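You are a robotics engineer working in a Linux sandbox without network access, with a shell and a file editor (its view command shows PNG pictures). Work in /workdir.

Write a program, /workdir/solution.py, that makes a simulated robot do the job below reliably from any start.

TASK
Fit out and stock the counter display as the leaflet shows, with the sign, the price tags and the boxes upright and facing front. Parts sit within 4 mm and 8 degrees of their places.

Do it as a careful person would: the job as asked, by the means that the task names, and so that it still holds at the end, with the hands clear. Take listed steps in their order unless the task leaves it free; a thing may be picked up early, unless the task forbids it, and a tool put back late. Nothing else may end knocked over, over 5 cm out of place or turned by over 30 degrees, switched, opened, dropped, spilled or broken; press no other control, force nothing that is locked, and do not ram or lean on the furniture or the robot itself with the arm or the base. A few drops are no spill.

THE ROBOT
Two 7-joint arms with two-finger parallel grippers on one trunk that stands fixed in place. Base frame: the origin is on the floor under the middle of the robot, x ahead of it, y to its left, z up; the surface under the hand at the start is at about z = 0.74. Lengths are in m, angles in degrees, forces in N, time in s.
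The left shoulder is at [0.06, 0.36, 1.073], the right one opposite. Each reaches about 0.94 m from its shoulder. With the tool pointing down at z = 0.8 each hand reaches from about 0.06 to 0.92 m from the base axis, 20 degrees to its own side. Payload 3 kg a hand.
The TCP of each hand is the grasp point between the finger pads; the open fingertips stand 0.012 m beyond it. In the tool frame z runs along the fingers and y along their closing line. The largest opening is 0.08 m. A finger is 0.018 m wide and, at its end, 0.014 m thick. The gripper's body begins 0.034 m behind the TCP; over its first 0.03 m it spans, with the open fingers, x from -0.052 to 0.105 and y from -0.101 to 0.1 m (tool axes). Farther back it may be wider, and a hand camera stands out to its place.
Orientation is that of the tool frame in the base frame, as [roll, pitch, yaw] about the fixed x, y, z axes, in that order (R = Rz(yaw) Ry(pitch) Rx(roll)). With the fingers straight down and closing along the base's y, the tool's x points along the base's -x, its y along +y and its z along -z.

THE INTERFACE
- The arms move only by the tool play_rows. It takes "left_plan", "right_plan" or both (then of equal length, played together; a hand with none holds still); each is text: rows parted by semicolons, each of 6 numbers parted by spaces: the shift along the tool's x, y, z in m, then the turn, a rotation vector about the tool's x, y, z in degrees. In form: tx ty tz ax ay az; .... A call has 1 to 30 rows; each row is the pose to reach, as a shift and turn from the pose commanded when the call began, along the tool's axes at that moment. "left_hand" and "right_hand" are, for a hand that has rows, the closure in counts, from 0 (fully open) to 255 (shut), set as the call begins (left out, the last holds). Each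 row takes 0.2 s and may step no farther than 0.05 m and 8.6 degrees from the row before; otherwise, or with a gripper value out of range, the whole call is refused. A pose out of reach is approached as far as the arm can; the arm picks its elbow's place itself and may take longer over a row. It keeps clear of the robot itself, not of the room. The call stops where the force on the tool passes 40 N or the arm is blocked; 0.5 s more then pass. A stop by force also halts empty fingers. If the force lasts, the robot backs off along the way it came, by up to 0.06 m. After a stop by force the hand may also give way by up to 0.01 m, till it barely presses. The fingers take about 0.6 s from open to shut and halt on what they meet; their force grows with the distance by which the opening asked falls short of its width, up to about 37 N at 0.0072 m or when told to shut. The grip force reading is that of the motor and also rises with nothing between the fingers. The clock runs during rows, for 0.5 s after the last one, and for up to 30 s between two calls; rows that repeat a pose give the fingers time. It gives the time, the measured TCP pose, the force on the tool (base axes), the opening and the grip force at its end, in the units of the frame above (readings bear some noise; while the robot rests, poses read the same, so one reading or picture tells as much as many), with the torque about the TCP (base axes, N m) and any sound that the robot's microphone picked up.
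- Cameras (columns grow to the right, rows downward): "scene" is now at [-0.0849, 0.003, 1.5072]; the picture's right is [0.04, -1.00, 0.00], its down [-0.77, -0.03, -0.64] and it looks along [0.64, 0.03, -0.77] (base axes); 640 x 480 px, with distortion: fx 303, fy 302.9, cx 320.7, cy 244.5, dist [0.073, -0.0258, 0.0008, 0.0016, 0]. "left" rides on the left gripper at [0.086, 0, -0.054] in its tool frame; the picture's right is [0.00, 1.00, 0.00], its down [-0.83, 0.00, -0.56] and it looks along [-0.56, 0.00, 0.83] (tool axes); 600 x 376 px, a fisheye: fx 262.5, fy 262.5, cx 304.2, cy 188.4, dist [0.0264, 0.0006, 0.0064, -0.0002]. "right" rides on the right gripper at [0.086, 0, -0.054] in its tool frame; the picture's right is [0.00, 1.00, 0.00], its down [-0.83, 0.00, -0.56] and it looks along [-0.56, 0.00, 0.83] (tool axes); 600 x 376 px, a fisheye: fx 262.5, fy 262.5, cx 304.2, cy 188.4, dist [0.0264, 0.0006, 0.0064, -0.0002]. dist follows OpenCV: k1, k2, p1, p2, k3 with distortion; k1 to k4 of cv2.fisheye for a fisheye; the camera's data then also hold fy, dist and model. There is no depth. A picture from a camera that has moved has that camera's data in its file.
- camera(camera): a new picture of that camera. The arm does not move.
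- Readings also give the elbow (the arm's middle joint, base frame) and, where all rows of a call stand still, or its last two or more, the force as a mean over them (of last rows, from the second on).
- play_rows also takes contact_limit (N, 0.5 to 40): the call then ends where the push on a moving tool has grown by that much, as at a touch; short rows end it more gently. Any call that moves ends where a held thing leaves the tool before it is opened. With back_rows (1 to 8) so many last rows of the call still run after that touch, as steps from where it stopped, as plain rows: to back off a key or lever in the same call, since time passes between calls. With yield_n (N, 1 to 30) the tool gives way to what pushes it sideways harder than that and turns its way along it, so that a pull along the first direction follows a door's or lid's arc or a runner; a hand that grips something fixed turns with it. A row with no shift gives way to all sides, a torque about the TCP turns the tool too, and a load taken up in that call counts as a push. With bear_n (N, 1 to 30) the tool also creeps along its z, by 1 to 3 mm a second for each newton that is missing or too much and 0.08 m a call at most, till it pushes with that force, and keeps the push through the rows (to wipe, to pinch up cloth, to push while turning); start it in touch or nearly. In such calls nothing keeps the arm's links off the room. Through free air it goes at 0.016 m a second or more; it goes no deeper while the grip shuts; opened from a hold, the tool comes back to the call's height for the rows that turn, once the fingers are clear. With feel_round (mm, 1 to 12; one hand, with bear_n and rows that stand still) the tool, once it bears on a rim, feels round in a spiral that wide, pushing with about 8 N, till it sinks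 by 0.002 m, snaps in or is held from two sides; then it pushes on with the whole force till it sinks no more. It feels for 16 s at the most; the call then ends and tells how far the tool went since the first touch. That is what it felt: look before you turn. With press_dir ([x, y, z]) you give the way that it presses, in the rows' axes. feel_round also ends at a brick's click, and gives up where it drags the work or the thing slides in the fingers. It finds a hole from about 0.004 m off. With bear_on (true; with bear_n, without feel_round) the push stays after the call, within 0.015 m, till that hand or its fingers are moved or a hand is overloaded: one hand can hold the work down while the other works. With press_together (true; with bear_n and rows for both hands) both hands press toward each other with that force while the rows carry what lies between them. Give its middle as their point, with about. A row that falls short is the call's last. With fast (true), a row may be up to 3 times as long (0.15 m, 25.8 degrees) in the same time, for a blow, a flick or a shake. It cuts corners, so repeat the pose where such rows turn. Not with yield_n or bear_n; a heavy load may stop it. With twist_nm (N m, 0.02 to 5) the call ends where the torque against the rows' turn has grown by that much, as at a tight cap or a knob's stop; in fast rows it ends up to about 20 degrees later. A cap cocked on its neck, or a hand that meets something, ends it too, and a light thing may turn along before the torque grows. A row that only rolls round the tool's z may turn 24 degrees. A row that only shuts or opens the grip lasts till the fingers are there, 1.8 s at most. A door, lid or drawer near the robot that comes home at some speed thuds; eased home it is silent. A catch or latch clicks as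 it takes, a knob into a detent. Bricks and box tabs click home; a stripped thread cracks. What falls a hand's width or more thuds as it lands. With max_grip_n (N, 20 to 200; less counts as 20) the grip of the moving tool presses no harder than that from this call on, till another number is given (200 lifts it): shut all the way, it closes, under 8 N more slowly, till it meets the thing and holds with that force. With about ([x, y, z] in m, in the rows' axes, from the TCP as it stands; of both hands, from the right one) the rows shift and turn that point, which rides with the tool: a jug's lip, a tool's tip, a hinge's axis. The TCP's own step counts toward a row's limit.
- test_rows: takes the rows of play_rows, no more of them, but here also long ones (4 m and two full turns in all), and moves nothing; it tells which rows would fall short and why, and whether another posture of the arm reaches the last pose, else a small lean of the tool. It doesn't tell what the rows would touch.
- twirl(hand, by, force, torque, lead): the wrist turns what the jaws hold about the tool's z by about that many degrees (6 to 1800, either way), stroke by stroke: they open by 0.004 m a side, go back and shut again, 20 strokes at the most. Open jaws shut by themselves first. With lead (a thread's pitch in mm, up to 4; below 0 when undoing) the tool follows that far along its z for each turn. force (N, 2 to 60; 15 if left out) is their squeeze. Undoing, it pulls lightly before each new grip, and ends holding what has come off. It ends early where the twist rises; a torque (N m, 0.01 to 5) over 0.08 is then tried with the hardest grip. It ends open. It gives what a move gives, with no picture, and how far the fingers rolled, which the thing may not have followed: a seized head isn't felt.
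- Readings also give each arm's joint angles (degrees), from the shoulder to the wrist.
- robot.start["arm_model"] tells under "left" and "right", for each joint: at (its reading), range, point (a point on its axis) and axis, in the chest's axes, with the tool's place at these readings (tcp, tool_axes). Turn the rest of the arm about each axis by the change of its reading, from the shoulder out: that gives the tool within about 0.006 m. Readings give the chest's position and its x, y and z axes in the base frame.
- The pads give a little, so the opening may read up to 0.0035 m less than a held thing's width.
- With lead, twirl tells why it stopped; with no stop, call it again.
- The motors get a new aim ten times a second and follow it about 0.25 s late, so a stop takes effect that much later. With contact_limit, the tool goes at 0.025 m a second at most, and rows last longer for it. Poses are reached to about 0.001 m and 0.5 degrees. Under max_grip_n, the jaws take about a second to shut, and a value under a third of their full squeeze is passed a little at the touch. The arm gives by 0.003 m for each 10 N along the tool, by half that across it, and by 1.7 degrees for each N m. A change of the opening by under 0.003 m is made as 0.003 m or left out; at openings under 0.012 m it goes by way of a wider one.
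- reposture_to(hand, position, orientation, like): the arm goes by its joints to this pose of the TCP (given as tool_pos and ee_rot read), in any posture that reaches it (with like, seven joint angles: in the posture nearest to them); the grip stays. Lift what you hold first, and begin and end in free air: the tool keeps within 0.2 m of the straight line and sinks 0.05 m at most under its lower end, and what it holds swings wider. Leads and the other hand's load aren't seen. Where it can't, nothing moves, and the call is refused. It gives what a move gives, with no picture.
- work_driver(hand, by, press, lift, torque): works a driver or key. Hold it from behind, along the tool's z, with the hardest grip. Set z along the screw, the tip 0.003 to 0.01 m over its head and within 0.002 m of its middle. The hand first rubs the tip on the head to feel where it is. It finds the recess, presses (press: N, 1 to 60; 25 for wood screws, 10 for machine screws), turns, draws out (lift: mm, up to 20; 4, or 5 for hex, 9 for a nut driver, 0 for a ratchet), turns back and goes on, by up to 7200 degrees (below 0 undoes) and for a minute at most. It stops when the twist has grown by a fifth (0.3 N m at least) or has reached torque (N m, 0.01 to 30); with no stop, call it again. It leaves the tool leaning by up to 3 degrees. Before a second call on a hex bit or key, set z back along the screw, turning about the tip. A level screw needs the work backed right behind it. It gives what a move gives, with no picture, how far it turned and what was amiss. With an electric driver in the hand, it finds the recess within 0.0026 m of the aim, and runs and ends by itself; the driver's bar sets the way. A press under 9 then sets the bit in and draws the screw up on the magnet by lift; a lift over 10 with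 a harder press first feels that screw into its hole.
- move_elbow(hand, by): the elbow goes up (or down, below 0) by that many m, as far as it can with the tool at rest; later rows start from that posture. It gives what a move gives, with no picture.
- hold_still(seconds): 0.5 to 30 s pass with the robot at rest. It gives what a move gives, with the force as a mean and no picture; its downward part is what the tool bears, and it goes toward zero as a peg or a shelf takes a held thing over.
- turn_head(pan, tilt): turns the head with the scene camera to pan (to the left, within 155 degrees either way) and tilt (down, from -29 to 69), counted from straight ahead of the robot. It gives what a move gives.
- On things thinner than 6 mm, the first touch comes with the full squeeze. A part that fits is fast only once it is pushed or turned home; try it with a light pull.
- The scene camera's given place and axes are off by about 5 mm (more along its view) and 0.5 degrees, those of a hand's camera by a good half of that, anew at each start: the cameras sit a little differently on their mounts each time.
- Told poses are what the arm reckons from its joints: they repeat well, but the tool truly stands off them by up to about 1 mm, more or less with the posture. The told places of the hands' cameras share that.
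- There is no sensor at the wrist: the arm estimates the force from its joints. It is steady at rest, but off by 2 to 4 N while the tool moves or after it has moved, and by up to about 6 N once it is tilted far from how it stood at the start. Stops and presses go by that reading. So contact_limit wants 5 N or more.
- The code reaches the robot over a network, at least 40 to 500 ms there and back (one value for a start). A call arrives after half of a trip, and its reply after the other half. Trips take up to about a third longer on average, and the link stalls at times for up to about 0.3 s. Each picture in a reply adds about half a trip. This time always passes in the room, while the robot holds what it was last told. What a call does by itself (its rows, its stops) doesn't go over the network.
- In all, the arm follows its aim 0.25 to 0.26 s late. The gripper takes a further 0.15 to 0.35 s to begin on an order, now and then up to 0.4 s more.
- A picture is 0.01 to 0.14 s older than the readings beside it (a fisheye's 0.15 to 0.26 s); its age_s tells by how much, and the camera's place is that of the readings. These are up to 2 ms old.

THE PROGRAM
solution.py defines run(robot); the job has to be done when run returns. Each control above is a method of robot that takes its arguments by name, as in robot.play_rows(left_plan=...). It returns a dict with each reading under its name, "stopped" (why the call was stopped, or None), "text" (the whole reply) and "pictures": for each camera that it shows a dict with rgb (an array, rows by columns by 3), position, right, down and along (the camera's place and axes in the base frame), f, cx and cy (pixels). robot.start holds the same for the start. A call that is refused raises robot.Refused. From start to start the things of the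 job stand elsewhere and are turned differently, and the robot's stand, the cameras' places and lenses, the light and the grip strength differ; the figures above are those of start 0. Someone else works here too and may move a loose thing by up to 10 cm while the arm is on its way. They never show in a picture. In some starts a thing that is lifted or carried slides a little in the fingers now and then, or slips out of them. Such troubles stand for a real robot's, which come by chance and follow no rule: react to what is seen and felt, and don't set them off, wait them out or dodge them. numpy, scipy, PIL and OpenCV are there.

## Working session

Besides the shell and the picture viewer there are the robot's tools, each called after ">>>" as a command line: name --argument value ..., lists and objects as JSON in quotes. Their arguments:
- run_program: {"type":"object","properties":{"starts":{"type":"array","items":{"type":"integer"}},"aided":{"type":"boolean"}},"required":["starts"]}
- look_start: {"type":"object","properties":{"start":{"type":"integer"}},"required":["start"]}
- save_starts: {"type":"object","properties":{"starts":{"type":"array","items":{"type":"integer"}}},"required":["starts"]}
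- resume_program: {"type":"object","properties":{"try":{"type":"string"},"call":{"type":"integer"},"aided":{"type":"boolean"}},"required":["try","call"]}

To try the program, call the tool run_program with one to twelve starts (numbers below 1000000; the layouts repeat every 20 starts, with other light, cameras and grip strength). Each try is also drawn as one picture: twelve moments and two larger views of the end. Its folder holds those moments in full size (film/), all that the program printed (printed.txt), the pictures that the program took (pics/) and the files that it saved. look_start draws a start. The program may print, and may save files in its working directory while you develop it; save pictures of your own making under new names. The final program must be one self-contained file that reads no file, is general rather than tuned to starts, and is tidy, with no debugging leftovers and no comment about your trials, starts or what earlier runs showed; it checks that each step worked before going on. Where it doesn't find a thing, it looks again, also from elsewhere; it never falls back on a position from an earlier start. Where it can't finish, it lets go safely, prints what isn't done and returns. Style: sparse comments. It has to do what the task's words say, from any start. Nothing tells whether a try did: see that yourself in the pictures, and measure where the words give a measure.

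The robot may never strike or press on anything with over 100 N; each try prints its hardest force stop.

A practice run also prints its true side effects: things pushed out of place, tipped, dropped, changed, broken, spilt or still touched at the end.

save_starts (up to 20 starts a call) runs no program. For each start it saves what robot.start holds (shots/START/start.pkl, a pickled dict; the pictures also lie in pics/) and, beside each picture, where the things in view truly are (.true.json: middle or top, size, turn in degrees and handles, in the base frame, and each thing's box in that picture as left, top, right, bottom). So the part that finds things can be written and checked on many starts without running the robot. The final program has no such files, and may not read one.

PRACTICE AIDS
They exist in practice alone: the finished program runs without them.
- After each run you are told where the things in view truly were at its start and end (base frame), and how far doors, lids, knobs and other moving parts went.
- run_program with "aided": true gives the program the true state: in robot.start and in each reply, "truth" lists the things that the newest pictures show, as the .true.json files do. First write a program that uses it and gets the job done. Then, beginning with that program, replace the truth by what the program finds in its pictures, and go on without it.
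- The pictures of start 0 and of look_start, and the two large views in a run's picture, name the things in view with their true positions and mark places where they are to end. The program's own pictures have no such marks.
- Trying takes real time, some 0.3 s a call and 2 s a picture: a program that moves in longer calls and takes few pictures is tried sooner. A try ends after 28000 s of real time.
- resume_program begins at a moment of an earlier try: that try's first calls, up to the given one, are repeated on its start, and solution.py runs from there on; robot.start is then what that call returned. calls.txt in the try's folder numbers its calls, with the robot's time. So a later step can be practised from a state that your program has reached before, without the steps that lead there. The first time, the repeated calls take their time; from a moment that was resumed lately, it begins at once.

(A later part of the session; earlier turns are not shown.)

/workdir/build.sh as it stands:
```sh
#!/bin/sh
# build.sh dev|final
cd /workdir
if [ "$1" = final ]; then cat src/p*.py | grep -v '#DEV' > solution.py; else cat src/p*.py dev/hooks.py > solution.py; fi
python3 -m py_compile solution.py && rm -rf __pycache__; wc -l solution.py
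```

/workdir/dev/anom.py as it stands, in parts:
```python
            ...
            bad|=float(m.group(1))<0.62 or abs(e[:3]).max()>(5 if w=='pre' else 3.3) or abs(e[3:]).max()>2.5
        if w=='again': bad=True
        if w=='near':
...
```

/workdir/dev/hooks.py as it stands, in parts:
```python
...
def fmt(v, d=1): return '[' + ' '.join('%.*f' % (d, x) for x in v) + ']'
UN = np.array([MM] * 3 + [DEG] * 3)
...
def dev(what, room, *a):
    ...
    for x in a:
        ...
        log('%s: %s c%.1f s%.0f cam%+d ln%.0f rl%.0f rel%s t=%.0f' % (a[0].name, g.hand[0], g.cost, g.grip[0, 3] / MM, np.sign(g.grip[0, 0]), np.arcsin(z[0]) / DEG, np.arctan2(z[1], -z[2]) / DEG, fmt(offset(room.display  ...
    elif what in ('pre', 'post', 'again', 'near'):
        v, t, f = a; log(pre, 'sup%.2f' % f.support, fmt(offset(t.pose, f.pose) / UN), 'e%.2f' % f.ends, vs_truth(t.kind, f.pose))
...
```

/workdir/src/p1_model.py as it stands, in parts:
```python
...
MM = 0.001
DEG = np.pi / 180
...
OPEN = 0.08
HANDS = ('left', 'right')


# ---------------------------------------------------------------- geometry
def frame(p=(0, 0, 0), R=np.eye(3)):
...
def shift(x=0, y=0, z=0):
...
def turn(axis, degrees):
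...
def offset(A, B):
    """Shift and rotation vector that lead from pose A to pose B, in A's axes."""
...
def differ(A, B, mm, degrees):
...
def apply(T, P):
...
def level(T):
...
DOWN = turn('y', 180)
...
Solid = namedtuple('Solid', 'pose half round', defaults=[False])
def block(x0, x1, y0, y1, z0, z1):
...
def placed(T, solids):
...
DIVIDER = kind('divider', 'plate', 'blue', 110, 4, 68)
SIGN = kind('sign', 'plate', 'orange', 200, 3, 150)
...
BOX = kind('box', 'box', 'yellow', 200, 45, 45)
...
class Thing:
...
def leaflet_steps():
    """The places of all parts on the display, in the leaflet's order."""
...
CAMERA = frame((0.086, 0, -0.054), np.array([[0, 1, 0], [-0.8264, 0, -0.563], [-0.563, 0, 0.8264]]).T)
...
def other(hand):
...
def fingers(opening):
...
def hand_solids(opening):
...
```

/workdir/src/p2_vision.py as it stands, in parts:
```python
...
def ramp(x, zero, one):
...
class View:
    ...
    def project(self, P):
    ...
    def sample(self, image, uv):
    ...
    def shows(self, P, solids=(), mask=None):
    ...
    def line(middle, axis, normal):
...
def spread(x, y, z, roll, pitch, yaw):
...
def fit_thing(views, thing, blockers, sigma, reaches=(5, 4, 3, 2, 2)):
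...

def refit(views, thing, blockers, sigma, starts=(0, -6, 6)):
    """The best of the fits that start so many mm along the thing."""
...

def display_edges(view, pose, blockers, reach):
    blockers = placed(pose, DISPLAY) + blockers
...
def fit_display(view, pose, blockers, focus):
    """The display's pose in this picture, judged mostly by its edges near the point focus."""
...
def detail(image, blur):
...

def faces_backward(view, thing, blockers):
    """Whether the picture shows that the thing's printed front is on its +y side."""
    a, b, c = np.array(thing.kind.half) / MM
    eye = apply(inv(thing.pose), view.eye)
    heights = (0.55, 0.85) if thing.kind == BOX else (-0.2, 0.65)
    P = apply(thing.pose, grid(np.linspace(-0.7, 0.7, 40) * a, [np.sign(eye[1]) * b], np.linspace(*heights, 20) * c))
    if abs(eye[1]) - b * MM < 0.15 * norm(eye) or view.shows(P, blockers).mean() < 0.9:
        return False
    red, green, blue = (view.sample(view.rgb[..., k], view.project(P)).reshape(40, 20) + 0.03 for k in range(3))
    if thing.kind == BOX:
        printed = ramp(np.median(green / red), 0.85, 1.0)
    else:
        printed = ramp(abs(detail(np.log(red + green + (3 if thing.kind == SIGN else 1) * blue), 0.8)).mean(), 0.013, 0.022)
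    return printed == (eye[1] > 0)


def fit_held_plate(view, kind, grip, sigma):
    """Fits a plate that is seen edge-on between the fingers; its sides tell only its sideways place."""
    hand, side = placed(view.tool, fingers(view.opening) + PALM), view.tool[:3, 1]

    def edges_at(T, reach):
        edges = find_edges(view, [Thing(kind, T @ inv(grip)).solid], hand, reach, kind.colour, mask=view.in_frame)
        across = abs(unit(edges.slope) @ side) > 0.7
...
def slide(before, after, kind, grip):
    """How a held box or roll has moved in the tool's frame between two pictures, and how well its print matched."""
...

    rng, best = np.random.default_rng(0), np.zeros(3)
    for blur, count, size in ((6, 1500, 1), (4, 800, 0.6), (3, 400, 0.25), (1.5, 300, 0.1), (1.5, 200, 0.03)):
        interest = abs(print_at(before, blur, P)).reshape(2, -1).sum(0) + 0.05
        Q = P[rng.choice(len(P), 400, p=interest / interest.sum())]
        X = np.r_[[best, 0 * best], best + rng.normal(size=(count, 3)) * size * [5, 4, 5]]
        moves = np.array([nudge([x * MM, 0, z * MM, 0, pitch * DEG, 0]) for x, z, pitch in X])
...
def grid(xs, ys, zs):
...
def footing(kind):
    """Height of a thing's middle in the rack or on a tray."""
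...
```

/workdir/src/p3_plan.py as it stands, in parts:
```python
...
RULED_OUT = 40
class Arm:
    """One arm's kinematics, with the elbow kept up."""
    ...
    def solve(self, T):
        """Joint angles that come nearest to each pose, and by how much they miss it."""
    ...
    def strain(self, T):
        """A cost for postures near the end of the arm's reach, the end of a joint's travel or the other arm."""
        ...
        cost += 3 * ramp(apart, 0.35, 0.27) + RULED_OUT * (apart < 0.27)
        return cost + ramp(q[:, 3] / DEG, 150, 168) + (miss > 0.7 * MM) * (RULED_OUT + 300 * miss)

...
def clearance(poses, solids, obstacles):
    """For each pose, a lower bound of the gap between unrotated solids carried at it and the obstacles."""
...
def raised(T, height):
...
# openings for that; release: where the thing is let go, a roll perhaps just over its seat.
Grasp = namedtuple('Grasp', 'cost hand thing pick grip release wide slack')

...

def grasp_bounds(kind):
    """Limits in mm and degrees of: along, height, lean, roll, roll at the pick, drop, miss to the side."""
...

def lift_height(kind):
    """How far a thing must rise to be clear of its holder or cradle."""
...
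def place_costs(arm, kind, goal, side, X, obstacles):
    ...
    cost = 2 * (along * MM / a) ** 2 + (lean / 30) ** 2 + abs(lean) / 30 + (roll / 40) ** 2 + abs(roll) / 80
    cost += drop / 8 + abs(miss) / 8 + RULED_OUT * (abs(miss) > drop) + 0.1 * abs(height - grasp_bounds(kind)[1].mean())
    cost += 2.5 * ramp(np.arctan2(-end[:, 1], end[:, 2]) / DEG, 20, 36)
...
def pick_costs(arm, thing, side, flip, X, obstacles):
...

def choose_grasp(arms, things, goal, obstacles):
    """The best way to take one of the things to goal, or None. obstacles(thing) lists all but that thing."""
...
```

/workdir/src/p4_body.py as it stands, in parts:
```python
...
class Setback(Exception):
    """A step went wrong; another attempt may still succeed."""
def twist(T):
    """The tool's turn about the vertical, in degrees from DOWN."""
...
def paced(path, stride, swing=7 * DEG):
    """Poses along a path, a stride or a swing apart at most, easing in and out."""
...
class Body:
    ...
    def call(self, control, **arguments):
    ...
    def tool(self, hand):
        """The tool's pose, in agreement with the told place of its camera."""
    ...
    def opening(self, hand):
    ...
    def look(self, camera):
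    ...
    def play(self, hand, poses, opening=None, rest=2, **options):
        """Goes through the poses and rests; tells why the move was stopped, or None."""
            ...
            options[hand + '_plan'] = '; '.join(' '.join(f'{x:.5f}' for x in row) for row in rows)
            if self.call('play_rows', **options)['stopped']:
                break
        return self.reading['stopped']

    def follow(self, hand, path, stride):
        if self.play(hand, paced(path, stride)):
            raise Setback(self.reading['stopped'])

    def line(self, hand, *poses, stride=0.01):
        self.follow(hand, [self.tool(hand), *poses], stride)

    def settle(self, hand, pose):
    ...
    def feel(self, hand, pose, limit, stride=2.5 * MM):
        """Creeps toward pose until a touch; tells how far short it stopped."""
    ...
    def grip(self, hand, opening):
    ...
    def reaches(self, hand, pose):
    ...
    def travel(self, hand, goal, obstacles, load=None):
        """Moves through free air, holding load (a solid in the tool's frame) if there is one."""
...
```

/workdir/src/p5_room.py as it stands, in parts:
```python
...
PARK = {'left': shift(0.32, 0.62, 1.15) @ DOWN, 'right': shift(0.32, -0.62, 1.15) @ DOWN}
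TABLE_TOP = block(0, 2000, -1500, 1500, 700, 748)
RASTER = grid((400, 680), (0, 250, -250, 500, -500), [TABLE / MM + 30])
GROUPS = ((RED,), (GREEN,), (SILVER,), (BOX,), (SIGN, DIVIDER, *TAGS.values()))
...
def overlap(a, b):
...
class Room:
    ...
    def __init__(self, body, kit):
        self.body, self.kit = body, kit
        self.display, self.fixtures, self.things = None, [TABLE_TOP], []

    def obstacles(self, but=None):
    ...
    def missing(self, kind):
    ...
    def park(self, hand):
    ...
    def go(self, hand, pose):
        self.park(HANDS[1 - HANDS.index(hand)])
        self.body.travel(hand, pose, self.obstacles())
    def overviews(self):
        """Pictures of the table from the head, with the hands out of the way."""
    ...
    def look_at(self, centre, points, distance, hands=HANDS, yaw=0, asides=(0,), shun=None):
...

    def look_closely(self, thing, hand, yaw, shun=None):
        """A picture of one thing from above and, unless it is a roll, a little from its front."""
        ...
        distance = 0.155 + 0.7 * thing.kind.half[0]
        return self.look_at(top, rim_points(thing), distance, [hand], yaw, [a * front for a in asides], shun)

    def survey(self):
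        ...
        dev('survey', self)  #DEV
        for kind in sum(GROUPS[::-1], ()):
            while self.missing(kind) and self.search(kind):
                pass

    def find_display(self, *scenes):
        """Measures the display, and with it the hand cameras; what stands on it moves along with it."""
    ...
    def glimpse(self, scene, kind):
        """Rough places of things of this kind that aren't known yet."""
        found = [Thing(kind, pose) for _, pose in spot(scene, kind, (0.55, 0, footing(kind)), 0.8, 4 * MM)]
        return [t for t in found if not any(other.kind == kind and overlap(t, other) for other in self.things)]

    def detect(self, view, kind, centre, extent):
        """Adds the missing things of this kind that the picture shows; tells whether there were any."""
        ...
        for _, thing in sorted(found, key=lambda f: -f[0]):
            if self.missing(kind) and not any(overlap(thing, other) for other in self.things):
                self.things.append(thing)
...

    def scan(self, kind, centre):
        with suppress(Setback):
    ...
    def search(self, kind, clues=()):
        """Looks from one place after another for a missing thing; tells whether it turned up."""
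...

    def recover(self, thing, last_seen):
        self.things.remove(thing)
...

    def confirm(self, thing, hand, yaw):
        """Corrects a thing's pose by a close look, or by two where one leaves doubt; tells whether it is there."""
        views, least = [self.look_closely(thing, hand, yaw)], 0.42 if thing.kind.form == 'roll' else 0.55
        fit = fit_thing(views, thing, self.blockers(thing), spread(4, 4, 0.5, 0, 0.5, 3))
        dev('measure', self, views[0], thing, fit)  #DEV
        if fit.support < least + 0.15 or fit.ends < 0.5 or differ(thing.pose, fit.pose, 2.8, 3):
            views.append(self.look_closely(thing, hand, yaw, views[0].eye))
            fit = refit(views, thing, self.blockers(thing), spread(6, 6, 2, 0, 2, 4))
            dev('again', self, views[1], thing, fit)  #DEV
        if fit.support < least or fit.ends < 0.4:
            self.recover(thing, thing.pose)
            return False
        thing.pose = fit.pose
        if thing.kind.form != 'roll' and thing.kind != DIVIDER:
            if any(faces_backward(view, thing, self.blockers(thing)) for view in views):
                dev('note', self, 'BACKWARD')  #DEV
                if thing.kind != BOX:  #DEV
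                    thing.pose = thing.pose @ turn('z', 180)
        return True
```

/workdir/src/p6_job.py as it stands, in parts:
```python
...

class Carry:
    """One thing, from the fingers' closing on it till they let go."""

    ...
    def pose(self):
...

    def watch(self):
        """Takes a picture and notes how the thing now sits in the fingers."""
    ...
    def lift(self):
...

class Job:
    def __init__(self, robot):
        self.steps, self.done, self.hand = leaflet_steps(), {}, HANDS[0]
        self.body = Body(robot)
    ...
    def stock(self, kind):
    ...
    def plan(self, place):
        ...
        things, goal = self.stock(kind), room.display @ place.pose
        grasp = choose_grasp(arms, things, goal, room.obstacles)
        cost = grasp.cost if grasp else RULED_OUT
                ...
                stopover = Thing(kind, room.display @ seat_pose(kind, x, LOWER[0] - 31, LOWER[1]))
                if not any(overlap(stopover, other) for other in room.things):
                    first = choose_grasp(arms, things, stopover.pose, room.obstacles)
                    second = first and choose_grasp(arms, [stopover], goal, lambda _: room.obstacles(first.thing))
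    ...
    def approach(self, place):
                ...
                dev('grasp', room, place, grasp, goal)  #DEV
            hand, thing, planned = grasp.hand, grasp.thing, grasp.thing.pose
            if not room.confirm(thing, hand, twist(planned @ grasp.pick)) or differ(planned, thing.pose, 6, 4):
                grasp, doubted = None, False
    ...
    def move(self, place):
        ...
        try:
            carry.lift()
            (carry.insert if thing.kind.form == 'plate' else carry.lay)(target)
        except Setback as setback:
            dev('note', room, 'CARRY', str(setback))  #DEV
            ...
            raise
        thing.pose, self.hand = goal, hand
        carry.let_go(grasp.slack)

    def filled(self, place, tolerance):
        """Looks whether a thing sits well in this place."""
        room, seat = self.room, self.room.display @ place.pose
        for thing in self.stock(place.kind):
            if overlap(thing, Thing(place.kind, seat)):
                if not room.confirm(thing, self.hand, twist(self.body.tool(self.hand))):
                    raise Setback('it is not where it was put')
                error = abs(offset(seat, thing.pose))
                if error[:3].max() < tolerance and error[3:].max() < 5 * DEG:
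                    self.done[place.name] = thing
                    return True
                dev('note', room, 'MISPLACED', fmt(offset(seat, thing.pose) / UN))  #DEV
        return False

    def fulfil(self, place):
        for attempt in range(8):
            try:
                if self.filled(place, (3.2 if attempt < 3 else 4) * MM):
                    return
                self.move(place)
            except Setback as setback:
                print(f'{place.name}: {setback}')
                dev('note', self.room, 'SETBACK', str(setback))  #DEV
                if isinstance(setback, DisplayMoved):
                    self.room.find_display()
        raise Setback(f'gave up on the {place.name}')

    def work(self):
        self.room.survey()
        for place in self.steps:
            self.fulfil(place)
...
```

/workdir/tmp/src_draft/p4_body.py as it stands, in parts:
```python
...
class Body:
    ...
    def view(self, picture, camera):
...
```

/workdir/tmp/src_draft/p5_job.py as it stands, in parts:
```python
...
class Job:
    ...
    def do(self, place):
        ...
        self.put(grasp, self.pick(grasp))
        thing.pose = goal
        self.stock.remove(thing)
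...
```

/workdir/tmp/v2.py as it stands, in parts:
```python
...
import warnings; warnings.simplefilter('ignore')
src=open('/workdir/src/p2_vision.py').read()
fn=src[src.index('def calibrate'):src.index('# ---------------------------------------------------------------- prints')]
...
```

```bash
cd /workdir; cp -r src src_v12; python3 - <<'EOF'
import re
def sub(f, a, b, n=1):
    s = open(f).read()
    assert s.count(a) >= 1, (f, a)
    if n == 1: assert s.count(a) == 1, (f, a, s.count(a))
    open(f, 'w').write(s.replace(a, b))

# ---- vision
f = 'src/p2_vision.py'
s = open(f).read()
a = s.index('def refit(')
b = s.index('def display_edges')
s = s[:a] + '''def refit(views, thing, blockers, sigma, starts=(shift(-6 * MM), shift(6 * MM))):
    """The best of the fits from the thing's pose and from the other starts, which are given in its frame."""
    fits = [fit_thing(views, Thing(thing.kind, thing.pose @ T), blockers, sigma) for T in (np.eye(4), *starts)]
    return max(fits, key=lambda fit: fit.support + 0.01 * (fit is fits[0]))


''' + s[b:]
a = s.index('def faces_backward')
b = s.index('def fit_held_plate')
s = s[:a] + '''def faces_backward(view, thing, blockers):
    """Whether the picture shows that the thing's printed front is on its +y side."""
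    a, b, c = np.array(thing.kind.half) / MM
    eye, along = apply(inv(thing.pose), view.eye), np.linspace(-0.7, 0.7, 40) * a
    heights = (0.55, 0.85) if thing.kind == BOX else (-0.2, 0.65)
    face = apply(thing.pose, grid(along, [np.sign(eye[1]) * b], np.linspace(*heights, 20) * c))
    if abs(eye[1]) - b * MM < (0.25 if thing.kind == BOX else 0.15) * norm(eye) or view.shows(face, blockers).mean() < 0.9:
        return False

    def colours(P):
        return [view.sample(view.rgb[..., k], view.project(P)).reshape(40, -1) + 0.03 for k in range(3)]

    red, green, blue = colours(face)
    if thing.kind == BOX:
        top = colours(apply(thing.pose, grid(along, np.linspace(-0.8, 0.8, 9) * b, [c])))
        printed = ramp(np.median(green / red) / np.median(top[1] / top[0]), 1.02, 1.15)
    else:
        printed = ramp(abs(detail(np.log(red + green + (3 if thing.kind == SIGN else 1) * blue), 0.8)).mean(), 0.013, 0.022)
    return printed == (eye[1] > 0)


''' + s[b:]
open(f, 'w').write(s)
sub(f, "best + rng.normal(size=(count, 3)) * size * [5, 4, 5]]", "best + rng.normal(size=(count, 3)) * size * [5, 7, 5]]")
sub(f, "rng, best = np.random.default_rng(0), np.zeros(3)", "best = np.array([0, 4, 0])")
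sub(f, "Q = P[rng.choice(", "Q = P[RANDOM.choice(")
sub(f, "best + rng.normal(", "best + RANDOM.normal(")
sub(f, "((6, 1500, 1), (4, 800, 0.6)", "((6, 2500, 1), (4, 1000, 0.6)")
sub('src/p1_model.py', "HANDS = ('left', 'right')\n", "HANDS = ('left', 'right')\nRANDOM = np.random.default_rng(0)\n")

# ---- planning
f = 'src/p3_plan.py'
sub(f, "        return cost + ramp(q[:, 3] / DEG, 150, 168) +", "        cost += 5 * ramp(q[:, 3] / DEG, 42, 36) + ramp(q[:, 3] / DEG, 150, 168)\n        return cost +")
sub(f, "'cost hand thing pick grip release wide slack'", "'cost hand side thing pick grip release wide slack'")
s = open(f).read()
a = s.index('def grasp_bounds')
b = s.index('def lift_height')
s = s[:a] + '''def grasp_bounds(kind, bold=False):
    """Limits in mm and degrees of: along, height, lean, roll, roll at the pick, drop, miss to the side."""
    a, _, c = np.array(kind.half) / MM
    if kind.form == 'roll':
        roll, drop, miss = (55, 24, 19) if bold else (45, 11, 9)
        return np.array([[13 - a, a - 13], [3, 6], [-45, 45], [-roll, roll], [-35, 35], [0, drop], [-miss, miss]])
    height = [c - 22, c - 8] if kind.form == 'plate' else [c - 9, c - 3]
    return np.array([[11 - a, a - 11], height, [-60, 60], [0, 0], [0, 0], [0, 0], [0, 0]])


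''' + s[b:]
a = s.index('def choose_grasp')
s = s[:a] + '''def search_grasps(arms, things, goal, obstacles, failed, bold):
    """Yields a grasp for each promising hand and side, improved by random search."""
    kind, effort = things[0].kind, 3 if bold else 1
    low, high = grasp_bounds(kind, bold).T
    flips = (0, 180) if kind.form == 'roll' or kind == DIVIDER else (0,)
    around = obstacles(things[0] if len(things) == 1 else None)
    seeds = []
    for (hand, arm), side in product(arms.items(), (0, 180)):
        near = [t for t in things if norm(t.pose[:3, 3] - arm.points[0]) < 1.05]
        if not near:
            continue
        X = RANDOM.uniform(low, high, (effort * (1200 if kind.form == 'roll' else 300), len(low)))
        X[:, 2:] *= RANDOM.choice([0, 1], X[:, 2:].shape, p=[0.35, 0.65])
        X[:, 5] = np.maximum(X[:, 5], abs(X[:, 6]))
        cost, options = place_costs(arm, kind, goal, side, X, around)[0], []
        order = np.argsort(cost)[:40 * effort]
        for thing, flip in product(near, flips):
            total = cost[order] + pick_costs(arm, thing, side, flip, X[order], obstacles(thing))[0]
            options.append((total.min(), hand, side, thing, flip, X[order[np.argsort(total)[:4 * effort]]]))
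        seeds.append(min(options, key=lambda s: s[0]))
    least = min([seed[0] for seed in seeds], default=0)
    for first, hand, side, thing, flip, X in seeds:
        if least < 5 and first > 1.5 * least + 2 + 3 * len(failed):
            continue
        for size in np.geomspace(0.12, 0.015, 3 + 2 * effort):
            mutants = np.repeat(X, 30, 0)
            mutants += RANDOM.normal(size=mutants.shape) * (RANDOM.random(mutants.shape) < 0.5) * size * (high - low)
            X = np.r_[X, mutants.clip(low, high)]
            cost, grips, release, slack = place_costs(arms[hand], kind, goal, side, X, around)
            more, picks, wide = pick_costs(arms[hand], thing, side, flip, X, obstacles(thing))
            order = np.argsort(cost + more)
            X, k = X[order[:4 * effort]], order[0]
        cost = cost[k] + more[k] + 3 * failed.count((hand, side))
        yield Grasp(cost, hand, side, thing, picks[k], grips[k], release[k], wide[k], slack[k])


def choose_grasp(arms, things, goal, obstacles, failed=()):
    """The best way to take one of the things to goal, or None. obstacles(thing) lists all but that thing."""
    found = []
    for bold in (False, True):
        if not any(grasp.cost < 7 for grasp in found):
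            found += search_grasps(arms, things, goal, obstacles, failed, bold)
    return min((grasp for grasp in found if grasp.cost < RULED_OUT), key=lambda grasp: grasp.cost, default=None)
'''
open(f, 'w').write(s)

# ---- body
f = 'src/p4_body.py'
sub(f, """            if self.call('play_rows', **options)['stopped']:
                break
        return self.reading['stopped']

    def follow(self, hand, path, stride):
        if self.play(hand, paced(path, stride)):
            raise Setback(self.reading['stopped'])
""", """            if self.call('play_rows', **options)['stopped']:
                return self.reading['stopped']
            if differ(self.tool(hand), chunk[-1], 15, 5):
                return f'the {hand} arm fell short'
        return None

    def follow(self, hand, path, stride):
        stopped = self.play(hand, paced(path, stride))
        if stopped:
            raise Setback(stopped)
""")
EOF
python3 tmp/t11.py 6 8 7 2>&1 | tail -40
```

```text
 8 green roll, back   l c14.0 s-64 cam+1 ln -0 rl 39 dr22,-19 sl56.0 f12.0 b 6.0 elb  61  62 j7 -132 -151
 8 green roll, front  r c 8.1 s-76 cam-1 ln -0 rl 42 dr14,-13 sl56.0 f 4.0 b12.4 elb 135  54 j7    9    7
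 8 green roll, top    r c 8.3 s-87 cam-1 ln  5 rl 38 dr23,-0 sl56.0 f 3.0 b13.6 elb 139  47 j7   -3   22
 8 silver roll, back  l c 6.1 s-68 cam-1 ln  0 rl 33 dr11,-10 sl56.0 f 4.5 b11.7 elb 145 112 j7 -178   55
8 time 170
 7 red tag            l c 8.3 s 21 cam-1 ln-30 rl  0 dr 0, 0 sl17.0 f 7.7 b 3.8 elb 166  57 j7  -14   23
 7 green roll, back   l c11.7 s 60 cam+1 ln 18 rl  2 dr11,-2 sl56.0 f22.9 b 8.8 elb  94  43 j7   33 -166
 7 green roll, front  l c 8.7 s-55 cam+1 ln  4 rl 14 dr15,-0 sl56.0 f 3.9 b12.8 elb  49  68 j7 -135 -154
 7 green roll, top    r c15.9 s-87 cam+1 ln 16 rl 37 dr24,-9 sl56.0 f 3.0 b 8.3 elb 133  42 j7 -165 -161
 7 green roll, top    l c 6.1 s-70 cam-1 ln  1 rl 31 dr19, 0 sl56.0 f 2.9 b13.6 elb 110  64 j7   47   31
 7 red roll, back     l c 7.0 s-69 cam-1 ln  7 rl 23 dr24,-0 sl56.0 f 7.8 b13.3 elb 102  52 j7   71   37
 7 red roll, front    r c 6.0 s-79 cam-1 ln  0 rl 27 dr11,-5 sl56.0 f 8.4 b11.3 elb 137  54 j7 -170    3
 7 silver roll, back  l c 6.4 s-68 cam-1 ln  0 rl 33 dr11,-11 sl56.0 f 4.5 b12.0 elb 154 102 j7  -58   57
7 time 259
```

```bash
cd /workdir; python3 - <<'EOF'
def sub(f, a, b):
    s = open(f).read()
    assert s.count(a) == 1, (f, a, s.count(a))
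    open(f, 'w').write(s.replace(a, b))
def between(f, a, b, new):
    s = open(f).read()
    i = s.index(a); j = s.index(b, i) if b else len(s)
    open(f, 'w').write(s[:i] + new + s[j:])

sub('src/p3_plan.py', "cost += drop / 8 + abs(miss) / 8 + RULED_OUT * (abs(miss) > drop) + 0.1 * abs(height - grasp_bounds(kind)[1].mean())",
 "cost += (drop + abs(miss)) / 8 + 3 * ramp(drop, 11, 24) + 3 * ramp(abs(miss), 9, 19) + RULED_OUT * (abs(miss) > drop)\n    cost += 0.1 * abs(height - grasp_bounds(kind)[1].mean())")

f = 'src/p5_room.py'
sub(f, "TABLE_TOP = block(0, 2000, -1500, 1500, 700, 748)\n", "FURNITURE = [block(0, 2000, -1500, 1500, 700, 748), block(1040, 2000, -1500, 1500, 700, 2000)]\n")
sub(f, "None, [TABLE_TOP], []", "None, list(FURNITURE), []")
sub(f, "self.park(HANDS[1 - HANDS.index(hand)])", "self.park(other(hand))")
sub(f, "def look_closely(self, thing, hand, yaw, shun=None):", "def look_closely(self, thing, hands, yaw, shun=None):")
sub(f, "distance, [hand], yaw, [a * front", "distance, hands, yaw, [a * front")
sub(f, """        for kind in sum(GROUPS[::-1], ()):
            while self.missing(kind) and self.search(kind):
                pass
""", """        for kinds in GROUPS[::-1]:
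            clues = [t.pose[:3, 3] for t in self.things if t.kind in kinds]
            for kind in kinds:
                while self.missing(kind) and self.search(kind, clues and [np.mean(clues, 0)]):
                    pass
""")
between(f, "    def scan(self", "    def recover", '''    def scan(self, kind, centre, yaw):
        with suppress(Setback):
            view = self.look_at(centre, centre + grid((-100, 0, 100), (-100, 0, 100), [40]), 0.3, yaw=yaw)
            dev('note', self, 'scan', kind.name, str(centre.round(2)))  #DEV
            return self.detect(view, kind, centre, 0.28)
        return False

    def search(self, kind, clues=()):
        """Looks from one place after another for a missing thing; tells whether it turned up."""
        glimpses = (t.pose[:3, 3] for scene in self.overviews() for t in self.glimpse(scene, kind)[:2])
        spots = chain(product(clues, (60, -60, 0)), ((centre, 0) for centre in chain(glimpses, RASTER)))
        return any(self.scan(kind, centre, yaw) for centre, yaw in spots)

''')
sub(f, "if not any(other.kind == kind and overlap(t, other) for other in self.things)]", "if not any(known.kind == kind and overlap(t, known) for known in self.things)]")
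sub(f, "not any(overlap(thing, other) for other in self.things)", "not any(overlap(thing, known) for known in self.things)")
between(f, "    def confirm(self", None, '''    def confirm(self, thing, hand, yaw):
        """Corrects a thing's pose by a close look, or by two where one leaves doubt; tells whether it is there."""
        views, blockers = [self.look_closely(thing, [hand], yaw)], self.blockers(thing)
        least = 0.42 if thing.kind.form == 'roll' else 0.55
        fit = fit_thing(views, thing, blockers, spread(4, 4, 0.5, 0, 0.5, 3))
        dev('measure', self, views[0], thing, fit)  #DEV
        if fit.support < least + 0.15 or fit.ends < 0.5 or differ(thing.pose, fit.pose, 2.8, 3):
            views.append(self.look_closely(thing, HANDS, yaw, views[0].eye))
            fit = refit(views, thing, blockers, spread(6, 6, 0.5, 0, 0.3, 4))
            tipped = refit(views, thing, blockers, spread(6, 6, 3, 0, 3, 4))
            fit = tipped if tipped.support > fit.support + 0.12 else fit
            dev('again', self, views[1], thing, fit)  #DEV
        if fit.support < least or fit.ends < 0.4:
            self.recover(thing, thing.pose)
            return False
        thing.pose = fit.pose
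        if thing.kind.form != 'roll' and thing.kind != DIVIDER:
            if any(faces_backward(view, thing, blockers) for view in views):
                dev('note', self, 'BACKWARD')  #DEV
                thing.pose = thing.pose @ turn('z', 180)
        return True
''')

f = 'src/p6_job.py'
sub(f, "class Carry:\n", '''# Where a hand holds a thing up, and where the other hand then looks at it from the side.
SHOW = {hand: shift(0.42, s * 0.13, 1.16) @ DOWN for hand, s in zip(HANDS, (1, -1))}
PEER = {hand: shift(0.42, s * 0.06, 1.17) @ turn('z', -s * 90) @ turn('y', -40) @ DOWN for hand, s in zip(HANDS, (1, -1))}


class DisplayMoved(Setback):
    pass


def withdrawn(tool, kind, distance):
    return tool @ shift(z=-distance) if kind.form == 'roll' else raised(tool, distance)


class Carry:
''')
between(f, "    def watch(self)", "class Job:", '''    def check(self):
        if not self.held:
            raise Setback('the fingers are empty')

    def headroom(self, tool):
        """How high over this pose the thing is clear even if it has slid down, as far as the arm reaches."""
        heights = self.clear + np.array([45, 30, 15]) * MM
        return next((h for h in heights if self.body.reaches(self.hand, raised(tool, h))), self.clear)

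    def rise(self):
        tool = self.body.tool(self.hand)
        self.body.line(self.hand, raised(tool, self.headroom(tool)))
        self.check()

    def bring(self, tool):
        """Carries the thing through free air, leaving room for it to slide."""
        load = Solid(inv(self.grip) @ shift(z=-12 * MM), np.array(self.kind.half) + [0, 0, 12 * MM])
        if self.kind.form == 'roll':
            load = load._replace(pose=inv(self.body.tool(self.hand)) @ raised(level(self.pose), -12 * MM))
        self.body.travel(self.hand, tool, self.room.obstacles(self.thing), load)
        self.check()

    def watch(self):
        """Takes a picture and notes how the thing now sits in the fingers."""
        view = self.body.look(self.hand)
        self.check()
        if self.kind.form == 'plate':
            self.grip = fit_held_plate(view, self.kind, self.grip, spread(4, 1, 0.7, 0.3, 0.7, 0.3))
        else:
            move, match = slide(self.first_view, view, self.kind, self.first_grip)
            dev('slide', self.room, move, match)  #DEV
            if match > 0.6 and differ(np.eye(4), move, 1.5, 1.5):
                self.grip = self.first_grip @ inv(move)
        dev('watch', self.room, view, self.thing, self.grip)  #DEV
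        return view

    def show(self):
        """Holds the thing up for the other hand's camera, to see how it sits in the fingers."""
        body, looker = self.body, other(self.hand)
        self.bring(SHOW[self.hand])
        hand = placed(body.tool(self.hand), hand_solids(body.opening(self.hand)))
        body.travel(looker, PEER[looker], self.room.obstacles(self.thing) + hand)
        starts = [shift(x * MM, 0, z * MM) @ turn('y', pitch) for x, z, pitch in product((0, -9, 9), (0, -8, -16), (0, -9, 9))]
        view = body.look(looker)
        fit = refit([view], Thing(self.kind, self.pose), hand, spread(6, 0.3, 6, 0, 6, 0), starts[1:])
        dev('shown', self.room, view, Thing(self.kind, self.pose), fit)  #DEV
        if fit.support > 0.5:
            self.grip = inv(fit.pose) @ body.tool(self.hand)
            self.first_grip, self.first_view = self.grip, body.look(self.hand)
        self.room.park(looker)

    def sight(self, target):
        """The target as it lies on the display in a new picture."""
        view, room = self.watch(), self.room
        ends = apply(target, np.outer((-1, 1), [self.kind.half[0], 0, 0]) - [0, 0, self.kind.half[2]])
        blockers = [t.solid for t in room.things if t is not self.thing]
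        blockers.append(Solid(self.pose, np.array(self.kind.half) + 2 * MM))
        fit = fit_display(view, room.display, blockers, ends[(ends @ view.tool[:3, 0]).argmax()])
        dev('sight', room, fit)  #DEV
        if fit.support < 0.3:
            raise DisplayMoved('the display is not where it was')
        return fit.pose @ inv(room.display) @ target if self.kind.form == 'plate' else target

    def hover(self, target, height):
        self.body.settle(self.hand, raised(target @ self.grip, height))

    def lower(self, target, height, limit=7):
        """Creeps down till the thing is so high over target; tells how far short a touch stopped it."""
        stride = 2.5 * MM if self.kind.form == 'plate' else 4 * MM
        short = self.body.feel(self.hand, raised(target @ self.grip, height), limit, stride)
        dev('down', self.room, self.hand, self.thing, short)  #DEV
        self.check()
        return short

    def insert(self, aim, target):
        """Lowers a plate into its slot; tells whether it went in."""
        rim = self.clear - 20 * MM
        if self.lower(aim, rim + 6 * MM) > 3 * MM:
            return False
        for aside in (0, 1.5, -1.5):
            aim = self.sight(target) @ shift(y=aside * MM)
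            self.hover(aim, rim + 6 * MM)
            short = self.lower(aim, -2 * MM, 10)
            if short > 4.5 * MM:
                short = self.lower(aim, -2 * MM, 18)
            if short < rim - 3 * MM:
                return True
            self.body.line(self.hand, raised(self.body.tool(self.hand), 8 * MM))
        return False

    def deliver(self, target):
        """Takes the thing from where it is to target; if it won't go down there, looks at the grip and tries again."""
        if not self.held or abs(self.body.opening(self.hand) - 2 * self.kind.half[1]) > 8 * MM:
            raise Setback('the fingers missed it')
        for attempt in range(3):
            self.rise()
            if attempt or FORCE_SHOW(self):  #DEV
                self.show()  #DEV
            elif self.kind.form != 'plate':
                self.watch()
            height = self.headroom(target @ self.grip)
            self.bring(raised(target @ self.grip, height))
            aim = self.sight(target)
            self.hover(aim, height)
            if self.insert(aim, target) if self.kind.form == 'plate' else self.lower(aim, -0.5 * MM) < 6 * MM:
                return
        raise Setback('it does not go into its place')

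    def let_go(self, opening):
        self.body.grip(self.hand, opening)
        dev('open', self.room, self.hand, self.thing)  #DEV
        self.body.line(self.hand, withdrawn(self.body.tool(self.hand), self.kind, 35 * MM), stride=0.008)

    def put_back(self):
        """Returns the thing to where it came from, or else sets it down where it is."""
        if differ(self.pose, self.thing.pose, 2, 10):
            with suppress(Setback):
                self.rise()
                tool = self.thing.pose @ self.grip
                self.bring(raised(tool, self.headroom(tool)))
            self.body.feel(self.hand, raised(self.body.tool(self.hand), footing(self.kind) - 2 * MM - self.pose[2, 3]), 12)
        self.let_go(self.grasp.wide)


''')
sub(f, "self.steps, self.done, self.hand = leaflet_steps(), {}, HANDS[0]", "self.steps, self.done, self.failed, self.way = leaflet_steps(), {}, [], (HANDS[0], 0)")
sub(f, "grasp = choose_grasp(arms, things, goal, room.obstacles)", "grasp = choose_grasp(arms, things, goal, room.obstacles, self.failed)")
sub(f, "if not any(overlap(stopover, other) for other in room.things):", "if not any(overlap(stopover, thing) for thing in room.things):")
sub(f, "first = choose_grasp(arms, things, stopover.pose, room.obstacles)", "first = choose_grasp(arms, things, stopover.pose, room.obstacles, self.failed)")
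sub(f, "            hand, thing, planned = grasp.hand, grasp.thing, grasp.thing.pose\n", "            hand, thing, planned, self.way = grasp.hand, grasp.thing, grasp.thing.pose, (grasp.hand, grasp.side)\n")
sub(f, """            carry.lift()
            (carry.insert if thing.kind.form == 'plate' else carry.lay)(target)
""", "            carry.deliver(target)\n")
sub(f, "thing.pose, self.hand = goal, hand", "thing.pose = goal")
between(f, "    def filled(self", "    def work(self)", '''    def filled(self, place, tolerance):
        """Looks whether a thing sits well in this place. A plate may lean a little in its slot."""
        room, seat, hand = self.room, self.room.display @ place.pose, self.way[0]
        for thing in self.stock(place.kind):
            if overlap(thing, Thing(place.kind, seat)):
                if not room.confirm(thing, hand, twist(self.body.tool(hand))):
                    raise Setback('it is not where it was put')
                error = abs(offset(seat, thing.pose)) * [1, 0.6 if place.kind.form == 'plate' else 1, 1, 1, 1, 1]
                if error[:3].max() < tolerance and error[3:].max() < 5 * DEG:
                    self.done[place.name] = thing
                    return True
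                dev('note', room, 'MISPLACED', fmt(offset(seat, thing.pose) / UN))  #DEV
        return False

    def fulfil(self, place):
        self.failed = []
        for attempt in range(8):
            try:
                if self.filled(place, (3.2 if attempt < 3 else 4) * MM):
                    return
                self.move(place)
            except Setback as setback:
                print(f'{place.name}: {setback}')
                dev('note', self.room, 'SETBACK', str(setback))  #DEV
                self.failed.append(self.way)
                if isinstance(setback, DisplayMoved):
                    self.room.find_display()
        raise Setback(f'gave up on the {place.name}')

''')
f = 'dev/hooks.py'
sub(f, "elif what in ('pre', 'post', 'again', 'near'):", "elif what in ('pre', 'post', 'again', 'near', 'shown'):")
sub(f, "EV = []\n", "EV = []\ndef FORCE_SHOW(c): return c.kind.name in ('sign', 'white tag', 'red tag') or (c.kind.form != 'plate' and STATE.setdefault('shown', {}).setdefault(c.kind.name, c) is c)\n")
sub('dev/anom.py', "if w=='again': bad=True", "if w in('again','shown'): bad=True")
EOF
cat > tmp/t12.py <<'EOF'
exec(open('/workdir/dev/lib.py').read())
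st=load('data/8/start.pkl'); arms={h:Arm(st,h) for h in HANDS}
for h in HANDS:
    for T in (SHOW[h],PEER[h]):
        print(h,arms[h].solve(T[None])[0]/DEG,arms[h].strain(T[None]))
    o=other(h); C=PEER[o]@CAMERA; d=SHOW[h][:3,3]-[0,0,0.02]-C[:3,3]
    print('cam',C[:3,3],'dist',norm(d),'elev',np.arcsin(-d[2]/norm(d))/DEG,'in cam',apply(inv(C),C[:3,3]+d), 'gap',clearance(PEER[o][None],hand_solids(OPEN),placed(SHOW[h],hand_solids(OPEN))))
EOF
python3 tmp/t12.py
```

```text
left [[ 32.57 -23.86   0.   130.14   0.    73.72  32.57]] [0.]
left [[ 30.08 -27.19   0.   139.71  43.6   53.77 -82.27]] [0.12]
cam [ 0.42 -0.16  1.16] dist 0.29103527978858323 elev 3.1685781060622102 in cam [0.   0.06 0.28] gap [0.07]
right [[ 32.56 -23.89   0.   130.16   0.    73.73  32.55]] [0.]
right [[ 30.03 -27.19   0.   139.7   43.6   53.81 -82.32]] [0.12]
cam [0.42 0.16 1.16] dist 0.29103527978858323 elev 3.1685781060622102 in cam [0.   0.06 0.28] gap [0.07]
```

```bash
cd /workdir; ./build.sh dev; python3 -m pyflakes solution.py 2>/dev/null | head
```

```text
1584 solution.py
```

>>> run_program --starts '[68,67,60,62]' --aided true

```text
start 68: the program ran to its end; ended at 1741 s after 767 calls; force stops 0; side effects: none; picture: runs/014_start68/film.png
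truly, at the start (base frame, m): counter display middle [0.723, 0.112, 0.797], turned -8.0 degrees; white price tag middle [0.355, 0.069, 0.779], turned -91.0 degrees; red price tag middle [0.358, 0.289, 0.779], turned -91.0 degrees; yellow price tag middle [0.353, -0.041, 0.779], turned -91.0 degrees; green price tag middle [0.356, 0.179, 0.779], turned -91.0 degrees; shelf divider middle [0.416, 0.298, 0.784], turned -91.0 degrees; shelf divider middle [0.411, -0.052, 0.784], turned -91.0 degrees; header sign middle [0.414, 0.123, 0.825], turned -91.0 degrees; mini cling film roll middle [0.43, 0.453, 0.767], turned 4.0 degrees; mini cling film roll middle [0.426, 0.54, 0.767], turned 0.0 degrees; mini cling film roll middle [0.422, 0.628, 0.767], turned 3.0 degrees; mini cling film box middle [0.655, 0.442, 0.766], turned 3.0 degrees; mini cling film box middle [0.652, 0.517, 0.766], turned 1.0 degrees; mini cling film box middle [0.649, 0.592, 0.766], turned 3.0 degrees; mini cling film box middle [0.645, 0.667, 0.766], turned 1.0 degrees; snack bag roll middle [0.416, -0.204, 0.767], turned -180.0 degrees
truly, at the end (base frame, m): counter display middle [0.723, 0.112, 0.797], turned -8.0 degrees; white price tag middle [0.592, -0.017, 0.777], turned -8.0 degrees; red price tag middle [0.814, -0.049, 0.777], turned -8.0 degrees; yellow price tag middle [0.612, 0.129, 0.838], turned -8.0 degrees; green price tag middle [0.835, 0.097, 0.838], turned -8.0 degrees; shelf divider middle [0.734, 0.186, 0.859], turned -98.0 degrees; shelf divider middle [0.713, 0.039, 0.798], turned -98.0 degrees; header sign middle [0.744, 0.257, 0.9], turned -8.0 degrees; mini cling film roll middle [0.606, 0.086, 0.787], turned 172.0 degrees; mini cling film roll middle [0.603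, 0.054, 0.821], turned 172.0 degrees; mini cling film roll middle [0.597, 0.023, 0.787], turned -8.0 degrees; mini cling film box middle [0.627, 0.234, 0.847], turned -8.0 degrees; mini cling film box middle [0.627, 0.237, 0.892], turned -8.0 degrees; mini cling film box middle [0.617, 0.172, 0.892], turned -8.0 degrees; mini cling film box middle [0.618, 0.17, 0.847], turned -8.0 degrees; snack bag roll middle [0.824, 0.023, 0.82], turned -8.0 degrees
box, top back: stopped in row 7 (left hand): the held thing left the tool; the commanded pose is now the measured one
green roll, back: the left arm fell short
The display is fitted out and stocked.

start 67: the program ran to its end; ended at 522 s after 252 calls; force stops 0; side effects: none; picture: runs/014_start67/film.png
truly, at the start (base frame, m): counter display middle [0.741, 0.135, 0.797], turned 2.0 degrees; white price tag middle [0.305, 0.071, 0.779], turned -89.0 degrees; red price tag middle [0.302, 0.291, 0.779], turned -89.0 degrees; yellow price tag middle [0.306, -0.039, 0.779], turned -89.0 degrees; green price tag middle [0.303, 0.181, 0.779], turned -89.0 degrees; shelf divider middle [0.36, 0.301, 0.784], turned -89.0 degrees; shelf divider middle [0.364, -0.049, 0.784], turned -89.0 degrees; header sign middle [0.362, 0.126, 0.825], turned -89.0 degrees; mini cling film roll middle [0.401, 0.457, 0.767], turned 1.0 degrees; mini cling film roll middle [0.403, 0.544, 0.767], turned -3.0 degrees; mini cling film roll middle [0.405, 0.632, 0.767], turned 0.0 degrees; mini cling film box middle [0.625, 0.431, 0.766], turned 0.0 degrees; mini cling film box middle [0.627, 0.506, 0.766], turned -2.0 degrees; mini cling film box middle [0.629, 0.581, 0.766], turned -1.0 degrees; mini cling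 film box middle [0.631, 0.656, 0.766], turned -3.0 degrees; snack bag roll middle [0.467, -0.212, 0.767], turned -177.0 degrees
truly, at the end (base frame, m): counter display middle [0.741, 0.135, 0.797], turned 2.0 degrees; white price tag middle [0.634, -0.016, 0.777], turned 2.0 degrees; red price tag middle [0.302, 0.291, 0.779], turned -89.0 degrees; yellow price tag middle [0.628, 0.132, 0.838], turned 2.0 degrees; green price tag middle [0.853, 0.141, 0.838], turned 2.0 degrees; shelf divider middle [0.738, 0.21, 0.859], turned -88.0 degrees; shelf divider middle [0.744, 0.061, 0.798], turned -87.0 degrees; header sign middle [0.735, 0.282, 0.9], turned 2.0 degrees; mini cling film roll middle [0.401, 0.457, 0.767], turned 1.0 degrees; mini cling film roll middle [0.403, 0.544, 0.767], turned -3.0 degrees; mini cling film roll middle [0.405, 0.632, 0.767], turned 0.0 degrees; mini cling film box middle [0.625, 0.431, 0.766], turned 0.0 degrees; mini cling film box middle [0.627, 0.506, 0.766], turned -2.0 degrees; mini cling film box middle [0.629, 0.581, 0.766], turned -1.0 degrees; mini cling film box middle [0.631, 0.656, 0.766], turned -3.0 degrees; snack bag roll middle [0.467, -0.212, 0.767], turned -177.0 degrees
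red tag: no hand can take it there
red tag: no hand can take it there
red tag: no hand can take it there
red tag: no hand can take it there
red tag: no hand can take it there
red tag: no hand can take it there
red tag: no hand can take it there
red tag: no hand can take it there
Stopping: gave up on the red tag
Not done: red tag; box, back; box, front; box, top back; box, top front; green roll, back; green roll, front; green roll, top; red roll, back; red roll, front; silver roll, back; silver roll, front; red roll, top; silver roll, top

start 60: the program ran to its end; ended at 1725 s after 789 calls; force stops 0; side effects: none; picture: runs/014_start60/film.png
truly, at the start (base frame, m): counter display middle [0.699, -0.027, 0.797], turned 1.0 degrees; white price tag middle [0.353, -0.029, 0.779], turned -93.0 degrees; red price tag middle [0.366, 0.19, 0.779], turned -93.0 degrees; yellow price tag middle [0.347, -0.139, 0.779], turned -93.0 degrees; green price tag middle [0.359, 0.08, 0.779], turned -93.0 degrees; shelf divider middle [0.424, 0.197, 0.784], turned -93.0 degrees; shelf divider middle [0.404, -0.153, 0.784], turned -93.0 degrees; header sign middle [0.414, 0.022, 0.825], turned -93.0 degrees; mini cling film roll middle [0.412, 0.369, 0.767], turned 2.0 degrees; mini cling film roll middle [0.413, 0.457, 0.767], turned -2.0 degrees; mini cling film roll middle [0.413, 0.545, 0.767], turned 1.0 degrees; mini cling film box middle [0.637, 0.348, 0.766], turned 1.0 degrees; mini cling film box middle [0.638, 0.423, 0.766], turned -1.0 degrees; mini cling film box middle [0.638, 0.498, 0.766], turned 0.0 degrees; mini cling film box middle [0.638, 0.573, 0.766], turned -2.0 degrees; snack bag roll middle [0.418, -0.309, 0.767], turned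 -177.0 degrees
truly, at the end (base frame, m): counter display middle [0.699, -0.027, 0.797], turned 1.0 degrees; white price tag middle [0.59, -0.176, 0.777], turned 1.0 degrees; red price tag middle [0.816, -0.171, 0.777], turned 1.0 degrees; yellow price tag middle [0.586, -0.028, 0.838], turned 1.0 degrees; green price tag middle [0.811, -0.023, 0.838], turned 1.0 degrees; shelf divider middle [0.701, -0.1, 0.798], turned 91.0 degrees; shelf divider middle [0.697, 0.048, 0.859], turned -89.0 degrees; header sign middle [0.696, 0.122, 0.9], turned 1.0 degrees; mini cling film roll middle [0.586, -0.071, 0.787], turned -179.0 degrees; mini cling film roll middle [0.589, -0.135, 0.787], turned -179.0 degrees; mini cling film roll middle [0.587, -0.103, 0.821], turned 1.0 degrees; mini cling film box middle [0.582, 0.078, 0.847], turned 1.0 degrees; mini cling film box middle [0.586, 0.081, 0.892], turned -1.0 degrees; mini cling film box middle [0.586, 0.016, 0.892], turned 1.0 degrees; mini cling film box middle [0.585, 0.016, 0.847], turned 2.0 degrees; snack bag roll middle [0.812, -0.066, 0.787], turned 1.0 degrees
The display is fitted out and stocked.

start 62: the program ran to its end; ended at 1592 s after 697 calls; force stops 0; side effects: none; picture: runs/014_start62/film.png
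truly, at the start (base frame, m): counter display middle [0.611, 0.172, 0.797], turned -91.0 degrees; white price tag middle [0.335, 0.139, 0.779], turned -91.0 degrees; red price tag middle [0.339, 0.359, 0.779], turned -91.0 degrees; yellow price tag middle [0.333, 0.029, 0.779], turned -91.0 degrees; green price tag middle [0.337, 0.249, 0.779], turned -91.0 degrees; shelf divider middle [0.398, 0.368, 0.784], turned -91.0 degrees; shelf divider middle [0.391, 0.018, 0.784], turned -91.0 degrees; header sign middle [0.394, 0.193, 0.825], turned -91.0 degrees; mini cling film roll middle [0.437, 0.518, 0.767], turned 2.0 degrees; mini cling film roll middle [0.437, 0.606, 0.767], turned -2.0 degrees; mini cling film roll middle [0.436, 0.694, 0.767], turned 1.0 degrees; mini cling film box middle [0.662, 0.499, 0.766], turned 1.0 degrees; mini cling film box middle [0.662, 0.574, 0.766], turned -1.0 degrees; mini cling film box middle [0.661, 0.649, 0.766], turned 1.0 degrees; mini cling film box middle [0.661, 0.724, 0.766], turned -1.0 degrees; snack bag roll middle [0.459, -0.159, 0.767], turned -179.0 degrees
truly, at the end (base frame, m): counter display middle [0.61, 0.172, 0.797], turned -92.0 degrees; white price tag middle [0.467, 0.288, 0.777], turned -92.0 degrees; red price tag middle [0.461, 0.065, 0.777], turned -92.0 degrees; yellow price tag middle [0.615, 0.285, 0.838], turned -92.0 degrees; green price tag middle [0.609, 0.06, 0.838], turned -92.0 degrees; shelf divider middle [0.685, 0.17, 0.859], turned -2.0 degrees; shelf divider middle [0.537, 0.175, 0.798], turned 178.0 degrees; header sign middle [0.755, 0.168, 0.9], turned -92.0 degrees; mini cling film roll middle [0.54, 0.288, 0.821], turned -92.0 degrees; mini cling film roll middle [0.508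, 0.286, 0.787], turned 88.0 degrees; mini cling film roll middle [0.572, 0.288, 0.787], turned -92.0 degrees; mini cling film box middle [0.659, 0.285, 0.892], turned -91.0 degrees; mini cling film box middle [0.659, 0.284, 0.847], turned -92.0 degrees; mini cling film box middle [0.723, 0.282, 0.892], turned -93.0 degrees; snack bag roll middle [0.565, 0.058, 0.787], turned -92.0 degrees; snack bag roll middle [0.533, 0.06, 0.82], turned 88.0 degrees
The display is fitted out and stocked.
```

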